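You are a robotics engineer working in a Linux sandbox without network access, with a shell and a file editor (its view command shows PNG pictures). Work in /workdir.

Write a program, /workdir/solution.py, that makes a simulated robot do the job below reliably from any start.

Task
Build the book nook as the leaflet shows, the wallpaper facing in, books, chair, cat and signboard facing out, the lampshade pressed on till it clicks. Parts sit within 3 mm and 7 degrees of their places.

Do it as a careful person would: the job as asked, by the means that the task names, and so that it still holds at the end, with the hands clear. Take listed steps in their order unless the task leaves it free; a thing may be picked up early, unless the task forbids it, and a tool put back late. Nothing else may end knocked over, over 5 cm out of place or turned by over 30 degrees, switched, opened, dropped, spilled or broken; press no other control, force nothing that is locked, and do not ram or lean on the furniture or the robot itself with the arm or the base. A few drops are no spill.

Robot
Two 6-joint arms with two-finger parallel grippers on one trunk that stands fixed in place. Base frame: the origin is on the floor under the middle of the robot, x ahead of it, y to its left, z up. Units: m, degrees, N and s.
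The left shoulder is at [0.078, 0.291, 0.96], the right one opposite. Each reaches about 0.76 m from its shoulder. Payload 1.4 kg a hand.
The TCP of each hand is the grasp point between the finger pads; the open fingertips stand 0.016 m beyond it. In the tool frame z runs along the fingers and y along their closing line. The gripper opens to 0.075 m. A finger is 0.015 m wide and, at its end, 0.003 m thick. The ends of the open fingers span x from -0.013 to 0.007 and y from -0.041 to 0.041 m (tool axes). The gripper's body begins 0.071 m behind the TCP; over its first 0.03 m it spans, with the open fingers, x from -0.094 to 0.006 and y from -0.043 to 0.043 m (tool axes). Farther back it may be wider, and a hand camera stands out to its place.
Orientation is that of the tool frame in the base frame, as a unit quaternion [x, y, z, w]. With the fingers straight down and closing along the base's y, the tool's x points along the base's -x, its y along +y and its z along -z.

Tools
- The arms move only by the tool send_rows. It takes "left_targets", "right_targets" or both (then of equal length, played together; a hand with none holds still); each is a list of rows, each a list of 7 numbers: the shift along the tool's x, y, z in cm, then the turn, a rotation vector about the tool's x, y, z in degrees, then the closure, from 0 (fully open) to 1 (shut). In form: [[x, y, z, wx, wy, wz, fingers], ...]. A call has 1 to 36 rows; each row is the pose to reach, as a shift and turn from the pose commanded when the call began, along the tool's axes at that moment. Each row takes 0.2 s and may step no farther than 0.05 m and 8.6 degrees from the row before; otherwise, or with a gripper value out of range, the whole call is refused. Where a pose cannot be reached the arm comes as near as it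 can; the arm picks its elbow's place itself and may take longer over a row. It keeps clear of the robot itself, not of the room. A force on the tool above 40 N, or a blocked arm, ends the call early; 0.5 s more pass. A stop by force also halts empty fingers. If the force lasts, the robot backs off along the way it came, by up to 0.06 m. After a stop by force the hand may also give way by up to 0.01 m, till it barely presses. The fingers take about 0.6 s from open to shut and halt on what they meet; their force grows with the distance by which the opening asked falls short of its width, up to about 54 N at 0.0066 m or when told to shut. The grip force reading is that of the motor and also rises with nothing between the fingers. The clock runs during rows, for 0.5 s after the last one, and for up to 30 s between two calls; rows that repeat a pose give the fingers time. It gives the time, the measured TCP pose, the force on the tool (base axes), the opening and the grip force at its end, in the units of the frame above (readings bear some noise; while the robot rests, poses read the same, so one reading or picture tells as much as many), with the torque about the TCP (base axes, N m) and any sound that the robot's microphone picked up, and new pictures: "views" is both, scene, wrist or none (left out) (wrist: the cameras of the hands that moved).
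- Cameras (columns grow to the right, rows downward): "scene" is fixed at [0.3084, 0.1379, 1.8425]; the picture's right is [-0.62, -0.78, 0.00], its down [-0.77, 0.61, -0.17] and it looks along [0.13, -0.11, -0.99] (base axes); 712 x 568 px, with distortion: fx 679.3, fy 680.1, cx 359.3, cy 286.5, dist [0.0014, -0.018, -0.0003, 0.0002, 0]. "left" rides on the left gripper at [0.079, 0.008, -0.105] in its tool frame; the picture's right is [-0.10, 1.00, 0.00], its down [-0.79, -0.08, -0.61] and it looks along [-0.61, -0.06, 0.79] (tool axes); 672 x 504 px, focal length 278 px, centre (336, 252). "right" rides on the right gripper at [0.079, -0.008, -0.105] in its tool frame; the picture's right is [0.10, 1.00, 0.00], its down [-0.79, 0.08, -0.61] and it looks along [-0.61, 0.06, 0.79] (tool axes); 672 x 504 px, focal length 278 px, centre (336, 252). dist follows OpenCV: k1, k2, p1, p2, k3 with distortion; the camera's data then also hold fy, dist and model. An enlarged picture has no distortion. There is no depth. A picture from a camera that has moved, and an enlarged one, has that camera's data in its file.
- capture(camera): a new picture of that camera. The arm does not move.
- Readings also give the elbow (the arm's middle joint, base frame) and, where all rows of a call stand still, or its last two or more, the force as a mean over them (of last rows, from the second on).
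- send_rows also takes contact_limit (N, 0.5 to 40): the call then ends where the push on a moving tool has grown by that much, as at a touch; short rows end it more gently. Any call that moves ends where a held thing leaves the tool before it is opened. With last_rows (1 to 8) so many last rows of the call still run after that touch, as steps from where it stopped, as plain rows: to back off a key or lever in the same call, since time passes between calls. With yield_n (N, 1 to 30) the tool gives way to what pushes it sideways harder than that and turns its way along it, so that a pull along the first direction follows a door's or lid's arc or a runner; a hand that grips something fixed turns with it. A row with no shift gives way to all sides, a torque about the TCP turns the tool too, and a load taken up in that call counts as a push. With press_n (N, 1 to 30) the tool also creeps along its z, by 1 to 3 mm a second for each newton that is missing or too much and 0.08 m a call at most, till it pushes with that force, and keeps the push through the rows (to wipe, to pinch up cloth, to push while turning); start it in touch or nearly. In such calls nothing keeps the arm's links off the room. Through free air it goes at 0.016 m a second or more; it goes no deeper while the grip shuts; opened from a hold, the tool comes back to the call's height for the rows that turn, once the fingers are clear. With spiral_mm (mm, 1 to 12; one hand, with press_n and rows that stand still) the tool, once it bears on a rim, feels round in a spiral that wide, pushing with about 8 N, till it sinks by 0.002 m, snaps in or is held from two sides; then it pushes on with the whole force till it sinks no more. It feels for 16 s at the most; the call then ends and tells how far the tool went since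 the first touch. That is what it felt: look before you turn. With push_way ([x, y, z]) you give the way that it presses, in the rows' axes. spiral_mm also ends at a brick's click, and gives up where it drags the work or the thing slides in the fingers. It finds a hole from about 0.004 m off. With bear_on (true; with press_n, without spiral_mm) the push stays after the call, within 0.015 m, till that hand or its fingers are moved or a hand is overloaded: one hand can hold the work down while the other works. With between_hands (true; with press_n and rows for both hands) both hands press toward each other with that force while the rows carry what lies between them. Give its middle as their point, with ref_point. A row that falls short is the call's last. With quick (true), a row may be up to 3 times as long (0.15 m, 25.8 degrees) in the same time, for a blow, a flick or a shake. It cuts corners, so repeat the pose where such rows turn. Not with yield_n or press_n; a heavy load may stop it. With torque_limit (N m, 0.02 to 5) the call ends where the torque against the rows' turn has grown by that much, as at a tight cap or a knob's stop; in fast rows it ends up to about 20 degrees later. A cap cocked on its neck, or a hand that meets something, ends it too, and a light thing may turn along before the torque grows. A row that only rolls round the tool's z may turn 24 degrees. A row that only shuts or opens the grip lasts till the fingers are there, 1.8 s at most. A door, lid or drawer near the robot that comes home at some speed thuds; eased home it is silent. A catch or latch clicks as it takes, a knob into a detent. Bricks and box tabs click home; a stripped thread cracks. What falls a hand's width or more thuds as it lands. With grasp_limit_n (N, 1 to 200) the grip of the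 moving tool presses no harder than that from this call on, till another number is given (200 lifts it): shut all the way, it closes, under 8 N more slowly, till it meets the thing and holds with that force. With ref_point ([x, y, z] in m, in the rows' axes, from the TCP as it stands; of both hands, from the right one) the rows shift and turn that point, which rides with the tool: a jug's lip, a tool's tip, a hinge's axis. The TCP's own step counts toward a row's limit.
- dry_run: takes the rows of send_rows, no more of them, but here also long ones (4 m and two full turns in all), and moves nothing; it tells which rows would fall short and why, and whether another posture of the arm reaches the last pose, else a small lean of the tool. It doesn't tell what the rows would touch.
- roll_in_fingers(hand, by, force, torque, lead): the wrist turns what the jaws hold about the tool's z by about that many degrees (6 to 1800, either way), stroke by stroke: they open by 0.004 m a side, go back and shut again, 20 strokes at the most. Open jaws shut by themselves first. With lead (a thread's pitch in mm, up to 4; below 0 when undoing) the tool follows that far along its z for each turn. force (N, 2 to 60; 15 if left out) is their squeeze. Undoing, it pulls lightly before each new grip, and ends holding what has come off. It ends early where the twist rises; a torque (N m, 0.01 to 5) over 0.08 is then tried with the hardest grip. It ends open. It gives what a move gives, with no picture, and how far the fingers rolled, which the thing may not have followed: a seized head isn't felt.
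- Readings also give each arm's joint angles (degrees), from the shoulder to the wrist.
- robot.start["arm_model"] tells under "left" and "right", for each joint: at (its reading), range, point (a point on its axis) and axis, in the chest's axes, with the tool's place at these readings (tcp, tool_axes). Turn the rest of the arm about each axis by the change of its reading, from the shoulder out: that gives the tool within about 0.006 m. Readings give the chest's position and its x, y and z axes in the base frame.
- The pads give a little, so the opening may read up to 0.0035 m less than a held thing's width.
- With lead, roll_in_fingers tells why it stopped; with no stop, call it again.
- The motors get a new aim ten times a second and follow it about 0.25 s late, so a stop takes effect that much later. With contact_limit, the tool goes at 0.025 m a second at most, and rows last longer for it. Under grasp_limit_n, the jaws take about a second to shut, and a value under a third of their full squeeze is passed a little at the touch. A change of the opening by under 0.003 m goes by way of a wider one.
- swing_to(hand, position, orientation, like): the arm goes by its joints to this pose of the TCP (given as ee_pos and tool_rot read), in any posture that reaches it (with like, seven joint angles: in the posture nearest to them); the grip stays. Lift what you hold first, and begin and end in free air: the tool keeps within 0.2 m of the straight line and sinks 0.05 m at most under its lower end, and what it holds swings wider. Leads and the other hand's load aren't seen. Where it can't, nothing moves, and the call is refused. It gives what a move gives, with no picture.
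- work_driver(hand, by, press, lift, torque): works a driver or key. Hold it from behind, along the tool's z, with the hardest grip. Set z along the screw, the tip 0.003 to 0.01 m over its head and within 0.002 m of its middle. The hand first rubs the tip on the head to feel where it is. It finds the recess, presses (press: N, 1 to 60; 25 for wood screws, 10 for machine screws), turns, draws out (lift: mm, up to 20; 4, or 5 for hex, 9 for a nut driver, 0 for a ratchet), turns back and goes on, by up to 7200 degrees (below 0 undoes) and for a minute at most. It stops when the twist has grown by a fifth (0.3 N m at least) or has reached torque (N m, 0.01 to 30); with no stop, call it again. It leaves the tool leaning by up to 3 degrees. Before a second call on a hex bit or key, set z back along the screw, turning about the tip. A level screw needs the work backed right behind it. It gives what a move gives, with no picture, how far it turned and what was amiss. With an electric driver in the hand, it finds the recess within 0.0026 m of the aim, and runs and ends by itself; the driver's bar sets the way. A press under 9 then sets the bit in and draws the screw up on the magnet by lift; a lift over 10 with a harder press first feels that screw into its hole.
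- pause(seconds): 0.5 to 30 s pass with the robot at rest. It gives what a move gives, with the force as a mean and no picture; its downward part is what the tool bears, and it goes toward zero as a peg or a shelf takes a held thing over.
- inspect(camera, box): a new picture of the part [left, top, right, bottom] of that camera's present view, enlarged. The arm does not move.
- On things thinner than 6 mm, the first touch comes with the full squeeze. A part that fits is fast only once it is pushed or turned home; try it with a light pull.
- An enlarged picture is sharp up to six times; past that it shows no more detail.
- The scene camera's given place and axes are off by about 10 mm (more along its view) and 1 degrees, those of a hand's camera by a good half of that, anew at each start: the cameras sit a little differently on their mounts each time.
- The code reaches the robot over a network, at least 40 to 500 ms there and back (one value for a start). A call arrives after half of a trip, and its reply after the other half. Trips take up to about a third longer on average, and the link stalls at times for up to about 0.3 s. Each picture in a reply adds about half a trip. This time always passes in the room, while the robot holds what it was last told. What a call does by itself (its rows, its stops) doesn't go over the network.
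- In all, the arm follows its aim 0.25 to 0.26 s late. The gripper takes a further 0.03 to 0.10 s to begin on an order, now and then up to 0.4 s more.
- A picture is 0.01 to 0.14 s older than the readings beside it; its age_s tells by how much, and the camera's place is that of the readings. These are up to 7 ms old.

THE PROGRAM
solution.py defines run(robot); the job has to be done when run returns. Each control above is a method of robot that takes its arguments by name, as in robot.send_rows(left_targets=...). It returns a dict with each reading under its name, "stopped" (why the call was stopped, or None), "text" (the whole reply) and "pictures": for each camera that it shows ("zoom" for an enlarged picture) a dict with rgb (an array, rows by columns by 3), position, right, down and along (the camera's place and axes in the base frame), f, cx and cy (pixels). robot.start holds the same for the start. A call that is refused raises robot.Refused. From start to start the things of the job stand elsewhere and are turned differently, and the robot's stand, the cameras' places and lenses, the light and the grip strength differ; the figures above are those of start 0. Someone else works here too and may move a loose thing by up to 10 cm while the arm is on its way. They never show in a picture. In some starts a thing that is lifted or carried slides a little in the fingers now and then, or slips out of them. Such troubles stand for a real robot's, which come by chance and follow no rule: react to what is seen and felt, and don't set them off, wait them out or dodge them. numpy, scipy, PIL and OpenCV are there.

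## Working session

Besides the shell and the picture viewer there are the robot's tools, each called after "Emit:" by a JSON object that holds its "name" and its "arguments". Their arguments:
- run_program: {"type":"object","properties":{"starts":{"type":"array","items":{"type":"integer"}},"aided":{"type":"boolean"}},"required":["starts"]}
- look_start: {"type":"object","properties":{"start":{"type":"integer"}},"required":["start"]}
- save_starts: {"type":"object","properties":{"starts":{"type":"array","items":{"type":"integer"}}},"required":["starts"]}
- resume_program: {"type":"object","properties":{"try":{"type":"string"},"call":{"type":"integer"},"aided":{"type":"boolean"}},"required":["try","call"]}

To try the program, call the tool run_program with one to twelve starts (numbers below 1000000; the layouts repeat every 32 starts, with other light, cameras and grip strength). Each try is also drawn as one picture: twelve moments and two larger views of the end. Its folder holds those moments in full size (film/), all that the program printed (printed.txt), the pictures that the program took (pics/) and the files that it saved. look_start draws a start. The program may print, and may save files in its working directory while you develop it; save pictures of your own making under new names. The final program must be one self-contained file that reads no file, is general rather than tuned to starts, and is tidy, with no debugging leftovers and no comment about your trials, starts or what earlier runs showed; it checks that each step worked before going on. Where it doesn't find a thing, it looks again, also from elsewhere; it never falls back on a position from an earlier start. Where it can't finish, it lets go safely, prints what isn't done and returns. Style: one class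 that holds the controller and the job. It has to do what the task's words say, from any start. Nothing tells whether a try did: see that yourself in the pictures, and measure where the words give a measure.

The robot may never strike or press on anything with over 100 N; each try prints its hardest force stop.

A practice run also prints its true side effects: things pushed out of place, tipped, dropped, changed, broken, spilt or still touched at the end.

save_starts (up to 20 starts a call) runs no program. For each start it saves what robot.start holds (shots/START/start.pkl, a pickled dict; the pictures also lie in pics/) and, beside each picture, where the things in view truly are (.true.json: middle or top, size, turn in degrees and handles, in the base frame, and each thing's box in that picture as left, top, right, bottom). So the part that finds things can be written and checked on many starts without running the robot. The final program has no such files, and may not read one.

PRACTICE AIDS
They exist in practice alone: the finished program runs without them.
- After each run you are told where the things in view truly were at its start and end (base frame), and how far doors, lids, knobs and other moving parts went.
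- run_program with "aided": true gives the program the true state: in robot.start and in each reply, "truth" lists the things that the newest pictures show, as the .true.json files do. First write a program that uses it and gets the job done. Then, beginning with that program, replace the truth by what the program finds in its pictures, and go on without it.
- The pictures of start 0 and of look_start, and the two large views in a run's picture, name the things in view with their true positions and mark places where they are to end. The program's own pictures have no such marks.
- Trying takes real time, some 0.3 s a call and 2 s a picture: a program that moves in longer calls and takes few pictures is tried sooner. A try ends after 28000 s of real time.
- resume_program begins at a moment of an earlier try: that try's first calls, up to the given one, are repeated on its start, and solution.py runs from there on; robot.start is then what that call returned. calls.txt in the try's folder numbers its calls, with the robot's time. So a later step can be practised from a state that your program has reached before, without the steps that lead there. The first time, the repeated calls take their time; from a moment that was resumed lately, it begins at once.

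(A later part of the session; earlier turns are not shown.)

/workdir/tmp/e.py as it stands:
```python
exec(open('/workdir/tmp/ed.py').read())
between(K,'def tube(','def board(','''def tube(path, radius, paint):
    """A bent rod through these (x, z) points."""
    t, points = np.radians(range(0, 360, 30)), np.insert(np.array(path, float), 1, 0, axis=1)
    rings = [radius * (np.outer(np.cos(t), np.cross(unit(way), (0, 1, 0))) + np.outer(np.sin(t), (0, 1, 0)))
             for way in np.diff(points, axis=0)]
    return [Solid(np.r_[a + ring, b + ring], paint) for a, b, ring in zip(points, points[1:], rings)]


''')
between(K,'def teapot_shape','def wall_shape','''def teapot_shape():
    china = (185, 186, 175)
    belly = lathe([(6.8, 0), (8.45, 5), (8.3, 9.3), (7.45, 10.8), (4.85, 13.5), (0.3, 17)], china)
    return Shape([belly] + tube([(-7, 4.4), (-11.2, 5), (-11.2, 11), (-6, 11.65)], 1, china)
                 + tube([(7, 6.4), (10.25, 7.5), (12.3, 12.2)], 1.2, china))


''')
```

```bash
cd /workdir; sed -n 283,560p src/job.py
```

```text
        i, k = np.nonzero(shown)
        shown[i, k] = room.in_sight(cameras[i, :3, 3], points[k])
        return shown

    def calibrate(self, arm):
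        """Learns an arm's errors from views of the floor plate out of very different postures."""
        middle = self.floor.pose[:3, 3]
        poses = self.viewpoints(arm, middle, TABLE_Z + 0.14)
        poses = poses[self.shown(arm, poses, middle[None], Room(self.bodies([self.floor])))[:, 0]]
        distance = np.linalg.norm((poses @ arm.mount)[:, :3, 3] - middle, axis=1)
        poses = poses[distance < np.percentile(distance, 70)]
        q, chosen, fingers, views = arm.solve(poses)[0], [], False, 0
        for _ in range(5):
            apart = np.linalg.norm((q[:, None] - q[chosen]) * (3, 2, 1.5, 1.5, 1.5, 0.7), axis=2).min(1, initial=9)
            chosen.append(int(np.argmax(apart)))
        for k in sorted(chosen, key=lambda k: q[k, 5]):
            self.travel(arm, poses[k], OPEN)
            view = self.picture(arm, self.outline(arm, self.floor) if views else None)
            fingers = fingers or self.see_fingers(arm)
            self.glimpse(arm, view, self.floor)
            views += self.see(arm, view, self.floor)
        return fingers and views >= 3

    def glimpse(self, eye, view, thing):
        """Learns from the colours alone where a view shows a thing, if that is only roughly known."""
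        view.pose = eye.camera
        slope, covariance = self.expected(eye, thing)
        if blur_of(view, [thing.body], covariance) > 12:
            colours = Colours(view, self.hands())
            score, at = colours.align([Body(thing.shape, np.eye(4))], thing.pose, 2 * covariance, 1600, 9)
            information = self.bearing(eye, thing, at) + np.diag(spread(10, 10, 3, 3) ** -2.0)
            if score > 0.3:
                self.belief.learn(slope, information, information @ to_vector(inv(thing.pose) @ at))

    def face(self, part):
        """Takes a free hand to where its camera sees a part well from before or behind, and tells which."""
        low, high = part.shape.low, part.shape.high
        middle, room = apply(part.pose, (0, 0, high[2] / 2)), Room(self.bodies([part]))
        faces, options = apply(part.pose, [(0, low[1], high[2] / 2), (0, high[1], high[2] / 2)]), []
        for arm in self.free_arms():
            poses = self.viewpoints(arm, middle, TABLE_Z + 0.03)
            sight = (poses @ arm.mount)[:, :3, 3] - middle
            facing = unit(sight) @ part.pose[:3, 1]
            shown = self.shown(arm, poses, faces, room)[np.arange(len(poses)), np.int32(facing > 0)]
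            merit = shown * np.minimum(np.abs(facing), 0.6) / np.maximum(np.linalg.norm(sight, axis=1), 0.17)
            options += [(merit[k], arm, poses[k]) for k in np.argsort(-merit)[:3] if merit[k]]
        for _, arm, target in sorted(options, key=lambda option: -option[0]):
            if self.way(arm, state_of(target, arm), OPEN) is not None:
                self.travel(arm, target, OPEN)
                return arm
        return None

    def examine(self, part):
        """Tells from close by which way a part faces."""
        arm = self.face(part)
        if not arm:
            raise Trouble(f"the {part.name} cannot be seen from close by", part)
        view = self.picture(arm, self.outline(arm, part), 25)
        merit, at = self.recognise(arm, view, part, part.pose)
        self.assume(arm, part, at)
        if merit < 0.75:
            raise Trouble(f"the {part.name} is not where it was", part)
        self.see(arm, view, part, enough=0.3)
        if part.name.endswith("shelf") and not books_in_front(view, part.pose):
            self.assume(arm, part, part.pose @ turn(2, math.pi))
            self.see(arm, view, part, enough=0.3)
        self.unsure.discard(part.name)

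    def review(self):
        """Makes sure with the fixed camera that the loose things stand where they are believed to, or finds them anew."""
        self.park(*self.arms)
        view = self.picture(self.scene)
        loose = [thing for thing in self.things.values() if not thing.parent and not thing.seated]
        for thing in [thing for thing in loose if thing.known]:
            group = self.with_load(thing)
            score, seen = Colours(view, self.bodies(group) + self.hands()).scores([one.body for one in group], NEARBY)
            if thing in self.lost or seen.mean() > 0.5 and score.max() < 0.22:
                self.ghosts += [one.body for one in group]
                thing.local = None
        self.lost = set()
        missing = [thing for thing in map(self.things.get, SEARCH_ORDER) if not thing.known]
        self.explore([thing for thing in missing if not self.find(thing, self.scene, view)], view)
        self.ghosts = [body for body in self.ghosts if not self.things[body.name].known]

    def explore(self, missing, view):
        """Searches with the hands' cameras, first where the fixed camera does not see."""
        if not missing:
            return
        spots = np.stack(np.meshgrid(np.arange(0.25, 0.8, 0.04), np.arange(-0.6, 0.75, 0.04), TABLE_Z + 0.01), -1).reshape(-1, 3)
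        room = Room(self.bodies())
        spots = spots[(inside(self.mat, spots) > -0.03) & room.in_sight(spots + UP, spots)]
        seen = view.inside(view.project(spots), 10) & (cast(view.eye, unit(spots - view.eye), self.bodies() + self.hands())[0] == np.inf)
        wanted = np.where(seen, 0.05, 1.0)
        options = [(arm, self.viewpoints(arm, arm.base + (0.45, 0, 0), TABLE_Z + 0.12)[:150]) for arm in self.free_arms()]
        shown = [self.shown(arm, poses, spots, room) & (np.linalg.norm(spots - poses[:, None, :3, 3], axis=2) < 0.38)
                 for arm, poses in options]
        for _ in range(8):
            side = int(np.argmax([(some @ wanted).max() for some in shown]))
            (arm, poses), k = options[side], np.argmax(shown[side] @ wanted)
            wanted[shown[side][k]] *= 0.02
            self.travel(arm, poses[k], OPEN)
            view = self.picture(arm)
            missing = [thing for thing in missing if not self.find(thing, arm, view)]
            if not missing:
                return

    def get_to_know(self):
        """Finds all things, and the errors of the arms and cameras."""
        for arm in self.arms:
            self.swing(arm, tool_pose(arm.base + (0.22, arm.base[1] / 3, 0.06), arm.base[1], 0.1))
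            self.follow(arm, paced(np.array([state_of(arm.pose, arm), arm.rest]), Room([]), finger_cloud(OPEN)), closure=0.0)
        for _ in range(3):
            self.survey()
            if self.floor.known:
                before = inv(self.scene.camera) @ self.floor.pose
                learnt = all([self.calibrate(arm) for arm in self.arms])
                self.park(*self.arms)
                view = self.picture(self.scene, self.outline(self.scene, self.floor))
                fit = self.fit(self.scene, view, self.floor, spread(3, 0, 0, 1))
                after = fit.motion @ self.floor.pose
                moved = view.project(apply(after, self.floor.shape.corners)) - view.project(
                    apply(self.scene.camera @ before, self.floor.shape.corners))
                if learnt and fit.support > 0.6 and np.abs(moved).max() < 5:
                    self.mat = outline_of_mat(self.picture(self.scene))
                    return self.review()
            for eye in self.arms + [self.scene]:
                eye.forget()
        raise Trouble("the floor plate cannot be seen well enough")

    # ------------------------------------------------------------ planning

    def seat(self, part):
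        """Where a part belongs: its place on the floor plate, shifted with the parts that carry it."""
        under = [self.things[name] for name in part.kind.on]
        shifts = [apply(one.relative @ inv(one.kind.seat), (*one.kind.seat[:2, 3], part.kind.seat[2, 3])) - one.kind.seat[:3, 3]
                  for one in under if one.seated]
        return self.floor.pose @ shift(*np.mean(shifts or [np.zeros(3)], 0)[:2]) @ part.kind.seat

    def nook(self, part, site):
        """The nook as it will stand at this site when a part's turn comes."""
        return [Body(self.floor.shape, site)] + [Body(one.shape, site @ (one.relative if one.seated else one.kind.seat))
                                                 for one in self.parts[:self.parts.index(part)]]

    def outlook(self, part, site):
        """All that will stand about when a part's turn comes."""
        return self.nook(part, site) + self.bodies([self.floor] + self.parts[:self.parts.index(part) + 1])

    def hold_costs(self, part, at, others, taking=True, reach=True):
        """For each arm and each hold, how hard it is to take the part at this pose or to put it there."""
        kind, tools = part.kind, at @ part.kind.holds
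        costs = np.where(kind.square | taking, kind.costs / 2 + (kind.skews + part.mishaps) * taking, np.inf)
        if reach:
            costs += [reach_costs(arm, at, kind.holds, LIFT if taking else kind.way_in) for arm in self.arms]
        some = np.isfinite(costs).any(0)
        gaps = np.minimum(kind.spans[some] + 2 * (SLACK if taking else SLACK - MM), OPEN)
        costs[:, some] += room_costs(self.arms[0], tools[some], gaps, others, Body(part.shape, at))[0]
        return costs

    def take_cost(self, part):
        return self.hold_costs(part, part.pose, self.bodies([part])).min()

    def transfer(self, part, at, skewed=False):
        """The cost, the arm and the hold of the best way to take a part from where it is to this pose."""
        kind, others = part.kind, self.bodies([part])
        costs = self.hold_costs(part, part.pose, others) + np.where(kind.square | skewed, 0, np.inf)
        costs += kind.by_family(self.hold_costs(part, at, others, False))[:, kind.families]
        side, k = np.unravel_index(np.argmin(costs), costs.shape)
        return costs[side, k], self.arms[side], k

    def reach_table(self, kind, places, some, path=LIFT):
        """For each arm, each of these places of a part and some of its holds, the cost of reaching it."""
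        costs = np.full((2, len(places), len(kind.holds)), np.inf, np.float32)
        for first in range(0, len(places), 100):
            batch = slice(first, first + 100)
            costs[:, batch, some] = [reach_costs(arm, places[batch, None], kind.holds[some], path) for arm in self.arms]
        return costs

    def slide_costs(self, handle, goals, others):
        """For each arm, goal and hold, how hard it is to slide a thing there. A skewed hold squares it as the fingers shut."""
        kind = handle.kind
        there = kind.by_family(self.reach_table(kind, goals, kind.square))[..., kind.families]
        return self.hold_costs(handle, handle.pose, others)[:, None] + there

    def lane(self, board, goal):
        """The floor plate or a rack at some places on its way to this pose."""
        return [Body(board.shape, blend(board.pose, goal, share)) for share in np.linspace(0, 1, 6)]

    def in_lane(self, site):
        """The things that are in the way if the floor plate is slid to this site."""
        outlines = [footprint(body) for body in self.lane(self.floor, site)]
        return [thing for thing in self.things.values() if thing is not self.floor and not thing.parent
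                for outline in [footprint(thing.body)] if math.dist(outline.mean(0), site[:2, 3]) < 0.45
                and any(distance_between(outline, one) < margin * MM for one, margin in zip(outlines[1:], (5, 7, 7, 7, 14)))]

    def berths(self, homeward, others):
        """The wall rack's pose and those to which it can be slid among these bodies, or back to its place; and the costs."""
        rack, handle, steps = self.rack, self.things["clock wall"], range(-36, 37, 12)
        if homeward:
            berths = around(self.home, steps, steps, range(-24, 25, 8))
            berths = berths[np.linalg.norm(berths[:, :2, 3] - self.home[:2, 3], axis=1) < 39 * MM]
        else:
            berths = around(rack.pose, range(-120, 61, 20), range(-90, 240, 30), range(-105, 106, 15))
        room = Room([body for body in others if body.name not in [one.name for one in self.with_load(rack)]])
        least = min(4 * MM, room.clearance(rack.pose[None], rack.kind.cloud)[0])
        on_mat = inside(self.mat, corners_at(berths, rack.shape)).min(1) > -10 * MM
        ways = np.array([to_vector(inv(rack.pose) @ berth) for berth in berths[on_mat]]).reshape(-1, 6)
        ways = ways[drag_costs(ways) < np.inf]
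        for share in np.linspace(1, 0, 8, endpoint=False):
            ways = ways[room.clearance(rack.pose @ from_vectors(share * ways), rack.kind.cloud) >= least]
        ways = np.r_[np.zeros((1, 6)), ways]
        berths = rack.pose @ from_vectors(ways)
        grasps = self.slide_costs(handle, berths @ handle.relative, [body for body in others if body.name != handle.name]).min((0, 2))
        costs = DETOUR + grasps + drag_costs(ways) + np.linalg.norm(ways * (10, 10, 0, 0, 0, 1.5), axis=1)
        costs[0] = 5 * DETOUR if homeward and is_off(rack.pose, self.home, 44, 26) else 0
        return berths[costs < np.inf], costs[costs < np.inf]

    def wall_costs(self, wall, berths, puts):
        """For each site and each berth of the rack, how hard it is to reach a wall with a hold that will do for its seat."""
        kind = wall.kind
        takes = kind.by_family(self.reach_table(kind, berths @ wall.relative, slice(None)) + kind.costs / 2 + kind.skews)
        return np.minimum([(takes + put[:, None]).min((0, 2)) for put in puts.swapaxes(0, 1)], 10 * DETOUR)

    def choose_site(self):
        """Where to build, so that each part can be taken to its seat with reach to spare and few things have to be moved."""
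        here, kind = self.floor.pose, self.floor.kind
        sites = around(upright(0, 0, here[2, 3], yaw_of(here)), range(370, 520, 20), range(-80, 190, 25),
                       (0, -12, 12, -28, 28, -45, 45, -65, 65, -90, 90))
        sites = np.r_[[here], sites[inside(self.mat, corners_at(sites, kind.shape)).min(1) > -3 * MM]]
        slides = self.slide_costs(self.floor, sites, self.bodies([self.floor]))
        totals = 5 + slides.min((0, 2)) + [np.linalg.norm(to_vector(inv(here) @ site) * (10, 10, 0, 0, 0, 2)) for site in sites]
        totals[0], puts, rough = 0, {}, {}
        small, (window, picture, clock) = (self.with_load(self.things[rack])[1:] for rack in ("small rack", "wall rack"))

        def cost(part, takes, some=slice(None)):
            takes = np.minimum(part.kind.by_family(takes), np.inf if part.name in RACKED else DETOUR)
            return np.minimum((takes[:, None] + puts[part][:, some]).min((0, 2)), 10 * DETOUR)

        def among_all(part, site):
            """What a plate costs to take from the small rack, with the nook standing at this site."""
            gone = self.in_lane(site) + self.with_load(self.rack) + [self.floor] + self.parts[:self.parts.index(part) + 1]
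            return self.hold_costs(part, part.pose, self.nook(part, site) + self.bodies(gone))

        for part in self.parts:
            kind = part.kind
            puts[part] = kind.by_family(2 * self.reach_table(kind, shift(10 * MM) @ sites @ kind.seat, kind.coarse, kind.way_in)
                                        + self.hold_costs(part, here @ kind.seat, self.nook(part, here), False, False)[:, None])
            if part.parent is not self.rack:
                rough[part] = cost(part, self.hold_costs(part, part.pose, self.bodies([part, self.floor] + self.with_load(self.rack))))
        for walls in ((window, picture), (clock,)):
            berths, costs = self.berths(clock in walls, self.bodies([self.floor] + self.parts[:self.parts.index(window)]))
            rough[walls[0]] = (costs + sum(self.wall_costs(wall, berths, puts[wall]) for wall in walls)).min(1)
        return sites[cheapest(
            totals + sum(rough.values()),
            lambda k: sum(0.7 * DETOUR if thing in self.parts else np.inf for thing in self.in_lane(sites[k]) if k),
            lambda k: sum(cost(part, among_all(part, sites[k]), [k])[0] - rough[part][k] for part in small),
            lambda k: sum(max(self.choose_berth(wall, sites[k], 2)[0] - rough[wall][k], 0) for wall in (window, clock)))]

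    def choose_berth(self, first, site, tries=8):
        """The cost and the pose to slide the wall rack to, so that this part can be had, and the walls that come next."""
        *walls, clock = self.with_load(self.rack)[1:]
        walls, inverse = [clock] if first is clock else walls, inv(self.rack.pose)
        berths, costs = self.berths(first is clock, self.outlook(first, site) + [first.body] if first in walls else self.bodies())
        puts = {wall: wall.kind.by_family(self.hold_costs(wall, site @ wall.kind.seat, self.nook(wall, site), False))
                for wall in walls}

        def exact(part, k):
            motions = {one.name: berths[k] @ inverse for one in self.with_load(self.rack)}
            *others, body = [Body(body.shape, motions.get(body.name, np.eye(4)) @ body.pose)
                             for body in (self.outlook(part, site) if part in walls else self.bodies([part])) + [part.body]]
            takes = self.hold_costs(part, body.pose, others) + np.where(part.kind.square | bool(k or part is not clock), 0, np.inf)
            return min((part.kind.by_family(takes) + puts.get(part, 0)).min(), 10 * DETOUR if part is first else 5 * DETOUR)

        rough = costs + (first in walls) * sum(self.wall_costs(wall, berths, puts[wall][:, None])[0] for wall in walls)
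        order, tried = list(np.argsort(rough)), []
        while order and len(tried) < tries:
            k = order[0]
            tried.append((costs[k] + sum(exact(part, k) for part in (walls if first in walls else [first])), berths[k]))
            order = [i for i in order[1:] if rough[i] < min(cost for cost, _ in tried)
```

```bash
cd /workdir; sed -n 560,825p src/job.py
```

```text
            order = [i for i in order[1:] if rough[i] < min(cost for cost, _ in tried)
                     and (not i * k or is_off(berths[i], berths[k], 45, 25))]
        return min(tried, key=lambda entry: entry[0])

    def spots(self, part):
        """Free places on the table for a part, with a cost for those that are far, tight or before a far part."""
        kind, yaws = part.kind, np.arange(0, 360 / part.kind.symmetry, 30) if part.kind.symmetry else [0]
        spots = np.array([upright(x, y, TABLE_Z - kind.shape.low[2], yaw * RAD) for x in np.arange(0.28, 0.64, 0.03)
                          for y in np.arange(-0.5, 0.72, 0.03) for yaw in yaws])
        spots = spots[inside(self.mat, corners_at(spots, kind.shape)).min(1) > 12 * MM]
        kept_free = [body for board, goal in ((self.floor, self.site), (self.rack, self.home), (self.rack, self.berth))
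                     if board.known for body in self.lane(board, goal)]
        free = Room(self.bodies([part]) + kept_free).clearance(spots, kind.cloud * (1, 1, 0))
        spots, free = spots[free > 17 * MM], free[free > 17 * MM]
        costs = 2 * np.linalg.norm(spots[:, :3, 3] - part.pose[:3, 3], axis=1) + 40 * (MARGINS[-1] - free)
        for one, arm in itertools.product(self.parts, self.arms):
            if one is not part and not one.parent and one.known and 0.56 < math.dist(one.pose[:2, 3], arm.base[:2]) < 0.72:
                out = unit(one.pose[:2, 3] - arm.base[:2])
                along, across = ((one.pose[:2, 3] - spots[:, :2, 3]) @ np.c_[out, out[::-1] * (1, -1)]).T
                costs += 3 * ((along > 0) & (along < 0.19) & (np.abs(across) < 0.06 + kind.shape.high[0]))
        return spots, costs

    def choose_spot(self, part):
        """The cost and the pose of a spot to which a part can be taken now, and from there to its seat later."""
        kind, (spots, extra) = part.kind, self.spots(part)
        now, later = self.bodies([part]), self.outlook(part, self.site)
        takes = kind.by_family(self.hold_costs(part, part.pose, now))
        puts = kind.by_family(self.hold_costs(part, self.site @ kind.seat, later, False))

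        def total(first, second):
            return (takes[:, None] + first).min((0, 2)) + (puts[:, None] + second).min((0, 2))

        table = kind.by_family(self.reach_table(kind, spots, kind.coarse))
        rough, best = total(table, table) + extra, (np.inf, None)
        for k in np.argsort(rough)[:40]:
            if rough[k] + 1 < best[0]:
                first, second = (kind.by_family(self.hold_costs(part, spots[k], others, False))[:, None] for others in (now, later))
                best = min(best, (total(first, second)[0] + extra[k], spots[k]), key=lambda entry: entry[0])
        return best

    def easiest(self, arm, places, extra=0.0):
        """The number of the place at which the held part, as it lies in the hand, is easiest to put."""
        tools = places @ inv(arm.load.relative)
        costs = reach_costs(arm, places, inv(arm.load.relative)) + extra
        some = np.argsort(costs)[:60]
        gaps = np.full(len(some), round(arm.gap + 2 * SLACK - MM, 3))
        return some[np.argmin(costs[some] + np.minimum(room_costs(arm, tools[some], gaps, self.bodies([arm.load]))[0], 20))]

    # ------------------------------------------------------------ moving

    def hand_cloud(self, arm, gap):
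        cloud = [finger_cloud(round(gap, 3)), palm_cloud(round(gap, 3))]
        if arm.load:
            cloud.append(apply(arm.load.relative, arm.load.kind.cloud))
        return np.concatenate(cloud)

    def push(self, arm, thing, stations, point=(0, 0, 0), step=0.003, **manner):
        """Takes a held thing through poses, each with a force at a point of the thing."""
        stations = [(at @ inv(thing.relative), force) for at, force in stations]
        self.press(arm, stations, apply(thing.relative, point), step, **manner)

    def travel(self, arm, target, gap=None):
        """Takes the hand and its load to a pose in free air; the other arm makes room, unless it holds something."""
        self.park(*[other for other in self.free_arms() if other is not arm])
        self.move(arm, state_of(target, arm), gap)

    def way(self, arm, goal, gap):
        cloud = self.hand_cloud(arm, max(gap or 0, arm.gap))
        return find_way(arm, Room(self.obstacles(arm), TABLE_Z), cloud, state_of(arm.pose, arm), goal)

    def move(self, arm, goal, gap=None):
        if arm.adrift:
            self.swing(arm, arm.forward(arm.angles + arm.lag))
        way = self.way(arm, goal, gap)
        if way is None:
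            raise Trouble(f"there is no free way for the {arm.side} hand")
        self.follow(arm, way, None if gap is None else 1 - gap / OPEN)

    def park(self, *arms):
        for arm in arms:
            if not arm.parked:
                self.move(arm, arm.rest)

    # ------------------------------------------------------------ handling

    def glance(self, arm, thing, *wider):
        """Finds a thing anew from close by, and first the rack or floor plate on which it stands."""
        view = self.picture(arm, self.outline(arm, thing), 90 if thing.parent else 40)
        if thing.parent:
            self.see(arm, view, thing.parent, *wider)
        return self.see(arm, view, thing, *([PLAY] if thing.parent else wider))

    def sight(self, arm, thing):
        if not self.glance(arm, thing, spread(5, 0, 0, 4 * bool((thing.parent or thing).kind.symmetry))):
            raise Trouble(f"the {thing.name} is not where it was", thing.parent or thing)

    def see_held(self, arm, view, part):
        """Finds a part in the fingers, where it may have slid. Of a wall, which shows edge-on, only the give can be told."""
        turning = bool(part.kind.symmetry)
        if part.name.endswith("wall"):
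            part.loosen(part.in_grip(0.05, 0.15, 0.05, 0.25, 0.08, 0.25))
            return self.see(arm, view, part, part.in_grip(0.1, 0.6, 0.1, 1.2, 0.1, 1.2))
        part.loosen(spread(0.1, 0.1, 0.2, 0.1 * turning))
        return self.see(arm, view, part, spread(2.5, 2.5, 6, 3 * turning))

    def look(self, arm, part):
        """Finds the part in the hand, the board under it and what it is to stand on, all in one view."""
        view = self.picture(arm, self.outline(arm, part), 90)
        board = self.things[RACKED[part.name][0]] if self.leaving else self.floor
        if not self.see(arm, view, board, spread(4, 0, 0, 2), spread(20, 0, 0, 6)):
            raise Trouble(f"the {board.name} is not where it was", board)
        for name in part.kind.on:
            self.see(arm, view, self.things[name], PLAY)
        return self.see_held(arm, view, part)

    def watch(self, part):
        """Has the other hand find out from before or behind how a part lies in the fingers."""
        other = self.face(part)
        if other:
            view = self.picture(other, self.outline(other, part, self.floor), 25)
            self.see(other, view, self.floor, spread(4, 0, 0, 2))
            part.loosen(part.in_grip(1.5, 0.2, 1.5, 0.3, 2, 0.3))
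            self.see(other, view, part, part.in_grip(6, 0.5, 6, 1, 12, 1), enough=0.5)
            self.park(other)

    def rise(self, tool, thing):
        """How far the hand must go up from a pose in which it holds a thing for the fingers to clear it."""
        return max(apply(thing.pose, thing.shape.corners)[:, 2].max() - apply(tool, FINGER_END)[:, 2].min(), 0) + 13 * MM

    def take(self, arm, thing, k):
        """Grips a thing with one of its holds."""
        kind, grip, hold, side = thing.kind, thing.kind.grips[k], thing.kind.holds[k], self.arms.index(arm)
        planned, narrow = thing.pose @ hold, min(kind.spans[k] + 2 * SLACK, OPEN)
        free = room_costs(arm, planned[None], np.array([narrow]), self.bodies([thing]))[1][0]
        thing.mishaps[side, k] += 1
        self.travel(arm, shift(z=self.rise(planned, thing)) @ planned, min(narrow + np.clip(free - 4 * MM, 0, 8 * MM), OPEN))
        self.sight(arm, thing)
        if math.dist(planned[:3, 3], (thing.pose @ hold)[:3, 3]) > 8 * MM:
            raise Trouble(f"the {thing.name} has moved")
        self.go(arm, thing.pose @ hold)
        self.glance(arm, thing)
        if math.dist(arm.pose[:3, 3], (thing.pose @ hold)[:3, 3]) > 2 * MM:
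            self.go(arm, thing.pose @ hold)
        if thing is self.floor:
            self.press(arm, [(thing.pose @ hold, 2)], TIP, 0.003)
        self.set_gap(arm, 0)
        if not max(grip.width - 5 * MM, 1.5 * MM) < arm.gap < max(grip.width, kind.spans[k]) + 4 * MM:
            self.set_gap(arm, narrow)
            self.go(arm, shift(z=self.rise(arm.pose, thing)) @ arm.pose)
            raise Trouble(f"the fingers missed the {thing.name}")
        arm.load, arm.held_gap, arm.snapped, thing.seated, thing.mishaps[:] = thing, min(arm.gap, grip.width), False, False, 0
        thing.hand_over(arm)
        self.square_up(arm, thing, grip)

    def square_up(self, arm, thing, grip):
        """Allows for the fingers having centred and turned a thing. A skewed hand may have turned it only partly."""
        axis = np.cross(thing.relative[:3, :3] @ turn(2, grip.heading * RAD)[:3, 1], (0, 1, 0))
        point, before = apply(thing.relative, grip.point), thing.local
        thing.loosen(thing.in_grip(0.4 + abs(grip.skew) / 12, 0.8, 0.4, 0.9, 0.5 if thing.name in RACKED else 1.1,
                                   0.9 + abs(grip.skew) / 17))
        options = [shift(point[0], 0, point[2]) @ from_vector(np.r_[0, 0, 0, share * math.asin(np.linalg.norm(axis)) * unit(axis)])
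                   @ shift(*-point) @ before for share in np.linspace(1, 0, 1 + abs(grip.skew) // 6)]
        view, supports = self.picture(arm, self.outline(arm, thing), 60) if grip.skew else None, []
        for thing.local in options:
            supports.append(view and self.fit(arm, view, thing).support)
        thing.local = options[np.argmax(supports)]

    def lift(self, arm, part):
        self.go(arm, shift(z=24 * MM) @ arm.pose)
        self.see_held(arm, self.picture(arm, self.outline(arm, part), 20), part)

    def let_go(self, arm, parent):
        """Opens the hand without a jolt and takes it up and clear."""
        thing, arm.load = arm.load, None
        thing.hand_over(parent)
        self.set_gap(arm, arm.gap + 2 * SLACK)
        self.go(arm, shift(z=self.rise(arm.pose, thing)) @ arm.pose)

    def set_down(self, arm, spots, costs):
        """Stands the held part on the table, at the best of these spots."""
        part = arm.load
        spots = (spots[:, None] @ part.kind.turns).reshape(-1, 4, 4)
        spot = spots[self.easiest(arm, spots, np.repeat(costs, len(part.kind.turns)))]
        self.travel(arm, shift(z=20 * MM) @ spot @ inv(part.relative))
        self.see_held(arm, self.picture(arm, self.outline(arm, part), 20), part)
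        self.push(arm, part, [(spot, 0), (spot, 1.5)], step=0.005)
        self.relax(arm)
        self.let_go(arm, None)
        part.settle()
        self.sight(arm, part)

    def hindrance(self, part):
        """A loose part that had better be moved before this one is taken, if there is one."""
        near = [one for one in self.parts if one is not part and not one.parent
                and math.dist(one.pose[:3, 3], part.pose[:3, 3]) < 0.25]
        fixed = self.bodies([part] + near)
        costs = self.hold_costs(part, part.pose, fixed)
        some = np.isfinite(costs)
        extras = np.array([self.hold_costs(part, part.pose, fixed + [one.body])[some] - costs[some] for one in near])
        if extras.size:
            extras = extras[:, np.argmin(costs[some] + np.minimum(extras, 4).sum(0))]
            options = [(self.take_cost(one), k) for k, one in enumerate(near) if extras[k] > 4]
            return near[min(options)[1]] if options else None

    def bring_out(self, part, waiting=()):
        """Takes a part to a handy spot; or first one of the parts that hinder that."""
        other = self.take_cost(part) > DETOUR and self.hindrance(part)
        if other and other not in waiting:
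            return self.bring_out(other, [*waiting, part])
        self.stow(part, self.choose_spot(part)[1])

    def stow(self, part, spot):
        if spot is None:
            raise Trouble(f"the {part.name} is out of reach")
        _, arm, k = self.transfer(part, spot, skewed=True)
        self.take(arm, part, k)
        self.lift(arm, part)
        angles = np.array([0, -13, 13, -26, 26])
        self.set_down(arm, around(spot, [0], [0], angles), np.abs(angles) / 13)

    def slide(self, board, handle, goal):
        """Slides the floor plate or a rack over the table, holding it by a handle that stands on it."""
        costs = self.slide_costs(handle, [goal @ inv(board.pose)] @ handle.pose, self.bodies([handle]))[:, 0]
        side, k = np.unravel_index(np.argmin(costs), costs.shape)
        if costs[side, k] == np.inf:
            raise Trouble(f"the {board.name} is out of reach")
        arm, place = self.arms[side], handle.relative
        self.take(arm, handle, k)
        if handle is not board:
            board.put(arm, handle.relative @ inv(place), spread(2, 1, 1, 1))
        try:
            self.drag(arm, board, goal)
        finally:
            board.hand_over(None)
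            if handle is not board:
                handle.put(board, place, spread(0.4, 0.2, 1, 0.3))
            board.settle()
            self.let_go(arm, None if handle is board else board)
        self.sight(arm, board)

    def drag(self, arm, board, goal):
        """Draws a held board to a pose in stages, as long as its handle stays upright."""
        start, way = board.pose, to_vector(inv(board.pose) @ goal)
        stages = math.ceil(max(np.linalg.norm(way[:3]) / 0.045, abs(way[5]) / (18 * RAD), 1))
        for stage in range(1, stages + 3):
            self.push(arm, board, [(board.pose, 1), (blend(start, goal, min(stage / stages, 1)), 1)], step=0.006)
            self.relax(arm)
            board.loosen(spread(2, 1, 1.5, 2))
            view = self.picture(arm, self.outline(arm, board, arm.load))
            if not all(self.see(arm, view, thing, spread(15, 0, 4, 8)) for thing in dict.fromkeys((board, arm.load))):
                return
            if not is_off(board.pose, goal, 5, 3) or tilt_of(arm.load.pose) > 5 * RAD:
                return

    # ------------------------------------------------------------ mounting

    def above(self, arm, place, height):
        """The held part's pose at a height on its way down to a place."""
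        return arm.descent(place @ inv(arm.load.relative), place[:3, 3])(height) @ place

    def line_up(self, arm, part, place, height):
        """Brings the held part to a height above a place, coming down anew until it is close enough."""
        for attempt in range(3):
            if attempt:
                self.go(arm, self.above(arm, place(), height + 12 * MM) @ inv(part.relative))
            self.go(arm, self.above(arm, place(), height) @ inv(part.relative), 0.007)
```

```bash
cd /workdir; cat exp/dbg.py; cat mk.sh; cat tmp/ed.py; cat tmp/sum.py
```

```text
import time, pickle, sys; SENDS=open('sends.pkl','wb')
LOG=open('log.txt','w'); FITS=open('fits.pkl','wb')
SC=np.array([1e3,1e3,1e3,1/RAD,1/RAD,1/RAD]); J=[None]
def log(*a):
    LOG.write(' '.join(np.array2string(x,precision=1 if np.abs(x).max()>.5 else 2,suppress_small=True,max_line_width=200) if isinstance(x,np.ndarray) else f'{x:.3g}' if isinstance(x,float) else str(x) for x in a)+'\n'); LOG.flush()
NPIC=[0]; NCALL=[0]
CLOCK=[0]; LAST=[None]
def clock(job=None): return round(CLOCK[0])
class Counted:
    def __init__(s,r): s.r=r; s.start=r.start; s.Refused=r.Refused
    def __getattr__(s,n):
        def f(**k):
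            NCALL[0]+=1; r=getattr(s.r,n)(**k); s.last=r
            if 'clock' in r and n!='inspect': CLOCK[0]=r['clock']; LAST[0]=r
            extra=[l for l in r.get('text','').split('\n') if not l.startswith(('left_','right_','left joints','right joints','chest','clock','stops so far','picture','zoom','Picture'))and l.strip()]
            if n!='inspect' and (extra or r.get('stopped')): log('      call',NCALL[0],r.get('stopped'),str(extra)[:300])
            return r
        return f
def patch(name):
    def deco(f):
        old=getattr(BookNook,name); setattr(BookNook,name,lambda *a,**k:f(old,*a,**k))
    return deco
@patch('__init__')
def _(old,self,robot): J[0]=self; old(self,Counted(robot))
@patch('picture')
def _(old,self,eye,*a,**k):
    v=old(self,eye,*a,**k); NPIC[0]+=1; v.n=NPIC[0]; v.call=NCALL[0]; v.drawn={}; return v
def draw(view,name,f):
    if f.count>12:
        view.drawn[name]=visible_edges(view,[Body(b.shape,f.motion@b.pose) for b in f.bodies],f.others,900)[1]
    im=(255*(view.rgb[:,:,::-1]/255)**0.75).astype(np.uint8)
    for i,px in enumerate(view.drawn.values()):
        for u in np.round(px).astype(int): im[u[1],u[0]]=[(255,255,0),(255,0,255),(0,255,255),(0,255,0)][i%4]
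    cv2.imwrite(f'p{view.n:03d}.jpg',im,[1,88])
@patch('fit')
def _(old,self,eye,view,thing,*a,**k):
    t=time.process_time(); f=old(self,eye,view,thing,*a,**k)
    log(f'      fit p{view.n} {eye.side[0]} {thing.name} {f.support:.2f} n{f.count} d',f.vector*SC,'sd',np.sqrt(np.diag(f.covariance))*SC,f'{time.process_time()-t:.1f}s')
    if thing.name not in view.drawn: draw(view,thing.name,f)
    return f
@patch('accept')
def _(old,self,eye,view,thing,f):
    draw(view,thing.name,f); old(self,eye,view,thing,f)
    pickle.dump(dict(n=view.n,call=view.call,name=thing.name,eye=getattr(eye,'side','scene'),cam=eye.camera,pose=thing.pose,held=isinstance(thing.parent,Arm),support=f.support,balance=view.balance,
       hand=(eye.pose,eye.gap) if isinstance(eye,Arm) else None,others=[(b.name,b.pose) for b in f.others if b.name]),FITS); FITS.flush()
def told(name,show):
    @patch(name)
    def _(old,self,*a,**k):
        log(f'{"  "*DEPTH[0]}> {name}',*show(*a),f't{clock()} c{NCALL[0]} cpu{time.process_time():.0f}'); DEPTH[0]+=1
        try: return old(self,*a,**k)
        finally: DEPTH[0]-=1
DEPTH=[0]
def xyz(T): return np.r_[T[:3,3]*1e3,yaw_of(T)/RAD]
for n_,s_ in dict(survey=lambda:(),review=lambda:(),calibrate=lambda a:(a.side,),examine=lambda p:(p.name,),explore=lambda m,v:([t.name for t in m],),
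    take=lambda a,t,k:(a.side,t.name,'lean',LEANS[k%len(LEANS)],'head',t.kind.grips[k].heading,'skew',t.kind.grips[k].skew,xyz(t.pose)),
    mount=lambda a,p:(p.name,'gap',a.gap*1e3,'in hand',to_vector(inv(turn(1,math.pi))@p.relative)*SC),set_down=lambda a,s,c:(xyz(s[0]),len(s)),slide=lambda b,h,g:(b.name,xyz(b.pose),xyz(g)),let_go=lambda a,p:(),right=lambda w:(w.leaning*1e3,)).items(): told(n_,s_)
@patch('recognise')
def _(old,self,eye,view,thing,at):
    r=old(self,eye,view,thing,at); log('    recognise',thing.name,float(r[0]),xyz(r[1])); return r
def miss(job,part):
    M=inv(job.seat(part))@part.pose; M=M@min(part.kind.turns,key=lambda T:abs(yaw_of(M@T))); return to_vector(M)*SC
@patch('look')
def _(old,self,arm,part):
    before=miss(self,part); r=old(self,arm,part); log('    look',f'p{NPIC[0]}',part.name,'before',before,'after',miss(self,part),'' if r else 'UNSEEN'); return r
@patch('watch')
def _(old,self,part):
    before=miss(self,part); old(self,part); log('    WATCH',f'p{NPIC[0]}',part.name,'before',before,'after',miss(self,part))
_books=books_in_front
def books_in_front(view,shelf):
    side = np.sign(apply(inv(shelf), view.eye)[1])
    points = np.stack(np.meshgrid(np.linspace(-22, 22, 60), side * 9.95, np.linspace(10, 22, 7)), -1)[0] * MM
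    level = logs(view.sample(view.project(apply(shelf, points))))
    log('    books p%d'%view.n,float(np.median(np.abs(level[3:] - level[:-3]).mean((0, 2)))),side); return _books(view,shelf)
def save(job,name):
    S=dict(b=(job.belief.blocks,job.belief.mean,job.belief.covariance),n=NPIC[0],calls=NCALL[0],
      things={n:(getattr(t.parent,'name',getattr(t.parent,'side',None)),t.local,t.seated) for n,t in job.things.items()},
      arms=[dict({k:v for k,v in vars(a).items() if k not in('robot','belief','reply','lens','load')},load=a.load.name if a.load else None) for a in job.arms],
      scene=(job.scene.lens.given,job.scene.balance),extra={k:v for k,v in vars(job).items() if k not in('robot','belief','arms','scene','things','floor','parts','rack','lost','ghosts')},
      layout=dict(mat=job.mat,poses={t.name:t.pose for t in job.things.values() if t.known}))
    pickle.dump(S,open(name,'wb'))
def load(job,name):
    S=pickle.load(open(name,'rb')); job.belief.blocks,job.belief.mean,job.belief.covariance=S['b']; NPIC[0]=S['n']; NCALL[0]=S['calls']; par=dict(job.things,**{a.side:a for a in job.arms})
    for n,(p,l,s) in S['things'].items(): t=job.things[n]; t.parent=par.get(p); t.local=l; t.seated=s
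    for a,d in zip(job.arms,S['arms']): vars(a).update(d); a.load=job.things.get(a.load)
    job.scene.lens.given,job.scene.balance=S['scene']; vars(job).update(S['extra'])
@patch('step')
def _(old,self):
    save(self,f's{NCALL[0]:04d}.pkl'); return old(self)
def calib(job):
    for arm in job.arms:
        b=job.belief[arm.side+' joints']; log(arm.side,'offsets',b[:6]/RAD,'sag',b[6:9]*100,'backlash',b[9:12]/RAD,'eye',job.belief[arm.side+' eye']*SC,'lag',arm.lag/RAD,'fric',arm.friction/RAD)
@patch('send')
def _(old,job,self,aims,*a,**k):
    q0,a0,lag,fr=self.angles,self.solve(self.aim)[0],self.lag,self.friction
    try: old(job,self,aims,*a,**k)
    finally:
        pickle.dump(dict(side=self.side,call=NCALL[0],q0=q0,a0=a0,aims=self.solve(np.array(aims))[0],q=self.angles,lag=lag,fr=fr,load=getattr(self.load,'name',None),by=sys._getframe(3).f_code.co_name,F=LAST[0][self.side+'_force'],coarse=self.own_angles(LAST[0][self.side+'_joint angles']),gap=self.gap),SENDS); SENDS.flush()
_tr=Trouble.__init__
def _t(self,text,lost=None): log('!! TROUBLE',text,f't{clock()} c{NCALL[0]} p{NPIC[0]}'); _tr(self,text,lost)
Trouble.__init__=_t
@patch('get_to_know')
def _(old,self):
    old(self); log('get_to_know ok'); calib(self); save(self,'end.pkl')
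@patch('approve')
def _(old,self,arm,part):
    try: old(self,arm,part)
    finally:
        if part.known: log('    APPROVE',f'p{NPIC[0]}',part.name,part.seated,miss(self,part))
_run=run
def run(robot):
    import traceback
    try: _run(robot)
    except Exception: log('Traceback',traceback.format_exc()[-700:]); print(traceback.format_exc()[-80:])
    job=J[0]; save(job,'last.pkl'); log('END',f't{clock()} c{NCALL[0]} p{NPIC[0]} cpu{time.process_time():.0f}',[p.name for p in job.parts if not p.seated]); print('seated',sum(p.seated for p in job.parts))
#!/bin/bash
cat src/geom.py src/vision.py src/kit.py src/belief.py src/arm.py $(ls src/room.py src/eyes.py src/plan.py src/job.py 2>/dev/null) $(for e in "$@"; do echo exp/$e.py; done) > solution.py; python3 -m py_compile solution.py; date
def sub(path,a,b,cnt=1):
    path='/workdir/'+path; s=open(path).read(); assert s.count(a)>=1,(path,a); open(path,'w').write(s.replace(a,b) if cnt==0 else s.replace(a,b,cnt))
def between(path,a,b,new):
    path='/workdir/'+path; s=open(path).read(); i=s.index(a); j=s.index(b,i) if b else len(s); open(path,'w').write(s[:i]+new+s[j:])
J,A,R,K,Y,V,B='src/job.py','src/arm.py','src/room.py','src/kit.py','src/eyes.py','src/vision.py','src/belief.py'
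# compact summary of runs: python3 tmp/sum.py 018 [starts]
import sys,glob,re
for d in sorted(glob.glob(f'/workdir/runs/{sys.argv[1]}_start*')):
    n=d.split('start')[1]
    if sys.argv[2:] and n not in sys.argv[2:]: continue
    out=[]; L=open(d+'/log.txt').read().split('\n'); looks=0
    for i,l in enumerate(L):
        s=l.strip()
        if s.startswith('> mount'): looks=0
        if s.startswith('look'): looks+=1
        m=re.search(r' c(\d+)',s); c=m.group(1) if m else ''
        if s.startswith('APPROVE'):
            nm=re.match(r'APPROVE p\d+ (.*?) (True|False)',s); out.append(f'{nm.group(1)[:7]}:{looks}'+('' if nm.group(2)=='True' else ' NOT'+s[nm.end():]))
        elif s.startswith('!!'): out.append('!'+re.sub(r' t\d+','',s[11:]).replace('the ','').replace('; commanded pose is now measured one',''))
        elif s.startswith('WATCH'): out.append('watch')
        elif s.startswith('> right'): out.append('RIGHT')
        elif s.startswith('> slide'): out.append('slide '+s.split()[2]+'@'+c)
        elif s.startswith('> take'): last=s.split()[3]
        elif s.startswith('> set_down'): out.append('stow '+last)
        elif s.startswith('call') and 'heard' in s and 'snap' not in s: out.append('HEARD'+s[4:60])
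        elif s.startswith('Traceback'):
            e=[x.strip() for x in L[i:] if x.strip()]; k=next((j for j,x in enumerate(e) if x.startswith('END')),len(e))
            if 'Trouble' not in e[k-1]: out.append('EXC '+' / '.join([x.split(', ')[-1] for x in e[:k] if x.startswith('File')][-3:])+' '+e[k-1][:70])
        elif s.startswith('END'): out.append(s[:30])
    print(n,' | '.join(out))
```

```bash
cd /workdir; sed -n 255,287p src/job.py; cat src/eyes.py
```

```text
        for name in SEARCH_ORDER:
            self.find(self.things[name], self.scene, view)

    def see_fingers(self, arm):
        """Finds where the hand's camera truly sits from the open fingers in its picture."""
        body = arm.bodies[0]
        view = self.picture(arm, apply(body.pose, grid((-10, 10), (-55, 55), (-35, 28), pitch=200)))
        slope = self.belief.linear(lambda: inv(arm.camera) @ arm.pose, arm.eye_keys)[1]
        fit = Fit(view, [body], self.belief.variance(slope) + np.diag(spread(0.3, 0.3, 0.1, 0.1) ** 2)).search(60)
        if fit.support > 0.6:
            weaken = np.linalg.inv(np.eye(6) + fit.evidence @ np.diag(spread(0.5, 0.5, 1.5, 1.5) ** 2))
            self.belief.learn(slope, weaken @ fit.evidence, weaken @ (fit.evidence + fit.prior) @ fit.vector)
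        return fit.support > 0.6

    def viewpoints(self, arm, middle, ground):
        """Poses near a point that the empty hand can take at ease, well above this height."""
        states = np.r_[middle[:2], ground, math.atan2(*(middle - arm.base)[1::-1]), 0] + self.random.uniform(
            (-0.3, -0.28, 0.04, -1.9, -0.3), (0.15, 0.28, 0.2, 1.9, 0.8), (6000, 5))
        poses = poses_of(states)
        _, joints, stretch = arm.solve(poses)
        poses = poses[(joints > 8 * RAD) & (stretch > 15 * MM) & (states[:, 0] > 0.25)][:900]
        return poses[Room(self.obstacles(arm), ground).clearance(poses, self.hand_cloud(arm, OPEN)) > 0.025]

    def shown(self, arm, poses, points, room):
        """For each pose of the hand and each point, whether the hand's camera would show it."""
        cameras = poses @ arm.mount
        x, y, z = np.einsum("nji,nkj->ink", cameras[:, :3, :3], points - cameras[:, None, :3, 3])
        shown = (np.abs(x) < 0.8 * z) & (y < -0.12 * z) & (y > -0.7 * z)
        i, k = np.nonzero(shown)
        shown[i, k] = room.in_sight(cameras[i, :3, 3], points[k])
        return shown

    def calibrate(self, arm):


# ---------------------------------------------------------------- looking

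def in_line(eye, targets, bodies):
    """The bodies that may stand before or right behind the targets, seen from the eye."""
    def cone(body):
        to = apply(body.pose, (body.shape.low + body.shape.high) / 2) - eye
        radius, distance = np.linalg.norm(body.shape.high - body.shape.low) / 2, np.linalg.norm(to)
        return to / distance, math.asin(radius / distance) if radius < distance else math.pi

    cones = [cone(target) for target in targets]
    return [body for body in bodies for other, wide in [cone(body)]
            if any(math.acos(np.clip(way @ other, -1, 1)) < width + wide + 0.02 for way, width in cones)]


def blur_of(view, bodies, covariance):
    """By how many pixels bodies may stand off their expected place, with this uncertainty of the first."""
    root, frame = np.linalg.cholesky(covariance), bodies[0].pose
    corners = np.concatenate([apply(inv(frame) @ body.pose, body.shape.corners) for body in bodies])
    pixels = view.project(apply(frame, corners))
    seen = view.inside(pixels, -150) | ~view.inside(pixels, -150).any()
    shifts = [view.project(apply(frame @ from_vector(0.1 * v), corners)) - pixels for v in root.T]
    return float(np.median(10 * np.sqrt(np.square(shifts).sum((0, 2)))[seen]))


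def with_model_error(fit, eye, body):
    """A fit's evidence and pull, weakened by what the drawn shape may differ from the real one."""
    size = np.linalg.norm(body.shape.high - body.shape.low) / 2
    sight = apply(inv(body.pose), eye)
    error = np.diag(np.r_[np.full(3, 0.1 * MM), np.full(3, 0.12 * MM / size)] ** 2)
    error[:3, :3] += np.outer(sight, sight) * (0.12 * MM / size) ** 2
    weaken = np.linalg.inv(np.eye(6) + fit.evidence @ error)
    return weaken @ fit.evidence, weaken @ (fit.evidence + fit.prior) @ fit.vector


def mat_balance(rgb):
    """What has to be added to a picture's log colours to give the mat its own colour."""
    level, balance = logs(rgb[::3, ::3]).reshape(-1, 3), np.zeros(3)
    for width in (0.15, 0.1, 0.06):
        mat = (np.abs(chroma(level + balance) - chroma(logs(MAT))) < width).all(1) & (level.mean(1) > 4)
        if mat.mean() > 0.02:
            balance = logs(MAT) - np.median(level[mat], 0)
    return balance


def likeness(level, paint, width=0.1, sheens=(0, 20, 50)):
    """How well log colours agree with a paint, lit or shaded, with or without a sheen: from 0 to 1."""
    red, green, blue = np.moveaxis(level, -1, 0)
    bright = (red + green + blue) / 3
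    variance = width ** 2 + (3.5 * np.exp(-bright)) ** 2
    misses = [((red - green - r + g) ** 2 + (blue - green - b + g) ** 2) / variance
              + (np.maximum(np.abs(bright - (r + g + b) / 3 + 0.2) - 0.55, 0) / 0.25) ** 2
              for r, g, b in [logs(np.add(paint, sheen)) for sheen in sheens]]
    return np.exp(-0.5 * np.min(misses, 0))


class Colours:
    """Judges by the colours in a view whether bodies stand at a place. What known bodies cover says nothing."""

    def __init__(self, view, known):
        self.view, self.level = view, logs(view.smooth) + view.balance
        self.mat = likeness(self.level, MAT, 0.055, (0,))
        covered = np.zeros(self.mat.shape, np.uint8)
        for points in [apply(body.pose, solid.points) for body in known for solid in body.shape.solids]:
            if ((points - view.eye) @ view.pose[:3, 2]).max() > 0.02:
                outline = cv2.convexHull(np.int32(np.clip(view.project(points), -2e4, 2e4) + 0.5))
                cv2.fillConvexPoly(covered, outline, 1)
                cv2.polylines(covered, [outline], True, 1, 2)
        self.open = np.pad(1 - covered[1:-1, 1:-1], 1).astype(np.float32)
        self.maps = {}

    def agreement(self, paint):
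        """A map that is high where the view has this paint; a paint of -1 is the mat, and of 0 any other."""
        if paint not in self.maps:
            like = likeness(self.level, paint) if paint[0] > 0 else 0.6
            self.maps[paint] = (self.open * (self.mat if paint[0] < 0 else (1 - self.mat) * like)).ravel()
        return self.maps[paint]

    def cells(self, points, motions):
        """The numbers of the pixels that show each point after each motion."""
        view = self.view
        rows = np.float32((inv(view.pose) @ motions)[:, :3].transpose(1, 0, 2)).reshape(-1, 4)
        *sides, depth = rows.dot(np.float32(np.c_[points, np.ones(len(points))].T)).reshape(3, len(motions), -1)
        column, row = (np.clip(side / np.maximum(depth, 1e-3) * f + centre + 0.5, 0, size - 1).astype(np.int32)
                       for side, f, centre, size in zip(sides, view.f.tolist(), view.centre.tolist(), view.size.tolist()))
        return row * int(view.size[0]) + column

    def template(self, bodies, count):
        """Points on the bodies as the view would show them, with their paints, and on a rim of mat around them."""
        points = np.concatenate([apply(body.pose, body.shape.points) for body in bodies])
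        rim = 3 * MM + 0.04 * np.ptp(points, axis=0).max()
        pixels = self.view.project(np.concatenate([points + rim * way for way in np.r_[np.eye(3), -np.eye(3)]]))
        pixels = np.clip(pixels, -self.view.size, 2 * self.view.size)
        area = max(cv2.contourArea(cv2.convexHull(np.float32(pixels))), 1)
        ticks = [np.arange(a, b + 1, math.sqrt(area / (4 * count))) for a, b in zip(pixels.min(0), pixels.max(0))]
        rays = self.view.rays(np.stack(np.meshgrid(*ticks), -1).reshape(-1, 2))
        depth, paints, _ = cast(self.view.eye, rays, bodies)
        grown = cast(self.view.eye, rays, bodies, -rim)[0]
        inner, random = np.isfinite(depth), np.random.default_rng(0)
        paints, depth = np.where(inner[:, None], np.nan_to_num(paints), -1), np.where(inner, depth, grown)
        some = np.concatenate([random.permutation(np.flatnonzero(k))[:count] for k in (inner, np.isfinite(grown) & ~inner)])
        return self.view.eye + rays[some] * depth[some, None], paints[some]

    def scores(self, bodies, motions=np.eye(4)[None], count=130):
        """For each motion of the bodies: how well the view agrees with them, and the share of them in sight."""
        points, paints = self.template(bodies, count)
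        cells, inner = self.cells(points, motions), paints[:, 0] >= 0
        agreed, seen = np.zeros(cells.shape, np.float32), self.open.ravel()[cells]
        for paint in np.unique(paints, axis=0):
            same = (paints == paint).all(1)
            agreed[:, same] = self.agreement(tuple(paint))[cells[:, same]]
        body, rim = (agreed[:, k].sum(1) / (0.85 * seen[:, k].sum(1) + 0.15 * k.sum() + 1e-6) for k in (inner, ~inner))
        return body * (0.35 + 0.65 * rim), seen[:, inner].sum(1) / max(inner.sum(), 1)

    def align(self, bodies, at, covariance, tries=400, rounds=5):
        """The score and the pose, near this one, at which the view agrees best with bodies given around the origin."""
        random, mean, root = np.random.default_rng(0), np.zeros(6), np.linalg.cholesky(covariance)
        weigh = np.linalg.inv(root).T
        for _ in range(rounds):
            there, vectors = at @ from_vector(mean), mean + random.normal(size=(tries, 6)) @ root.T
            scores = self.scores([Body(body.shape, there @ body.pose) for body in bodies],
                                 at @ from_vectors(vectors) @ inv(there), 150)[0]
            best = np.argsort(0.002 * np.square(vectors @ weigh).sum(1) - scores)[:tries // 16]
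            mean, root = vectors[best].mean(0), np.linalg.cholesky(np.cov(vectors[best].T) + 0.2 * root @ root.T)
        return scores[best].mean(), at @ from_vector(mean)

    def search(self, bodies, symmetry, mat_outline):
        """The likeliest poses on the table, best first, for bodies that are given around the origin."""
        points = np.concatenate([apply(body.pose, body.shape.points) for body in bodies])
        size, z = np.ptp(points, axis=0)[:2], TABLE_Z - points[:, 2].min()
        pitch = 1.5 * MM + 0.05 * size.min()
        places = np.stack(np.meshgrid(np.arange(0.2, 0.85, pitch), np.arange(-0.65, 0.8, pitch), z), -1).reshape(-1, 3)
        places = places[self.view.inside(self.view.project(places)) & (inside(mat_outline, places) > 4 * MM + 0.2 * size.min())]
        if not len(places):
            return []
        core = [(x, y, points[:, 2].mean()) for x, y in itertools.product(np.linspace(-0.24, 0.24, 4) * size.min(), repeat=2)]
        filled = (self.open * (1 - self.mat)).ravel()[self.cells(core, from_vectors(places))].mean(1)
        places, rough, fine = places[filled >= min(0.3, filled.max())], [], []
        middle, step = places.mean(0), 15 * RAD if size.max() < 0.1 else 10 * RAD
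        for yaw in np.arange(0, 2 * math.pi / symmetry - 1e-6, step) if symmetry else [0]:
            there = [Body(body.shape, upright(*middle, yaw) @ body.pose) for body in bodies]
            scores = self.scores(there, from_vectors(places - middle), 50)[0]
            rough += [(scores[k], places[k], yaw) for k in np.argsort(-scores)[:100]]
        deviations = spread(1.5 * pitch / MM, 0.01, 0.01, 12 if symmetry else 0.01)
        while rough and len(fine) < 4:
            _, place, yaw = max(rough, key=lambda entry: entry[0])
            fine.append(self.align(bodies, upright(*place, yaw), np.diag(deviations ** 2)))
            rough = [entry for entry in rough if math.dist(entry[1], place) > 0.7 * size.min()]
        return sorted(fine, key=lambda entry: -entry[0])


def outline_of_mat(view):
    """Corners of the mat, as far as the view shows it."""
    mat = np.uint8(likeness(logs(view.smooth) + view.balance, MAT, 0.06, (0,)) > 0.4)
    _, labels, stats, _ = cv2.connectedComponentsWithStats(cv2.morphologyEx(mat, cv2.MORPH_OPEN, np.ones((5, 5))))
    areas = stats[1:, cv2.CC_STAT_AREA]
    pixels = np.argwhere(np.isin(labels, 1 + np.flatnonzero(areas > 0.08 * areas.max())))[:, ::-1]
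    return view.on_level(cv2.convexHull(np.float32(pixels))[:, 0], TABLE_Z)[:, :2]


def inside(outline, points):
    """How far points lie inside a convex outline, seen from above."""
    planes = ConvexHull(outline).equations
    return -(points[..., :2] @ planes[:, :2].T + planes[:, 2]).max(-1)


def books_in_front(view, shelf):
    """Whether the books are at a shelf's -y, judged by the long side that the view shows."""
    side = np.sign(apply(inv(shelf), view.eye)[1])
    points = np.stack(np.meshgrid(np.linspace(-22, 22, 60), side * 9.95, np.linspace(10, 22, 7)), -1)[0] * MM
    level = logs(view.sample(view.project(apply(shelf, points))))
    pattern = np.median(np.abs(level[3:] - level[:-3]).mean((0, 2)))
    return (pattern > 0.1) == (side < 0)
```

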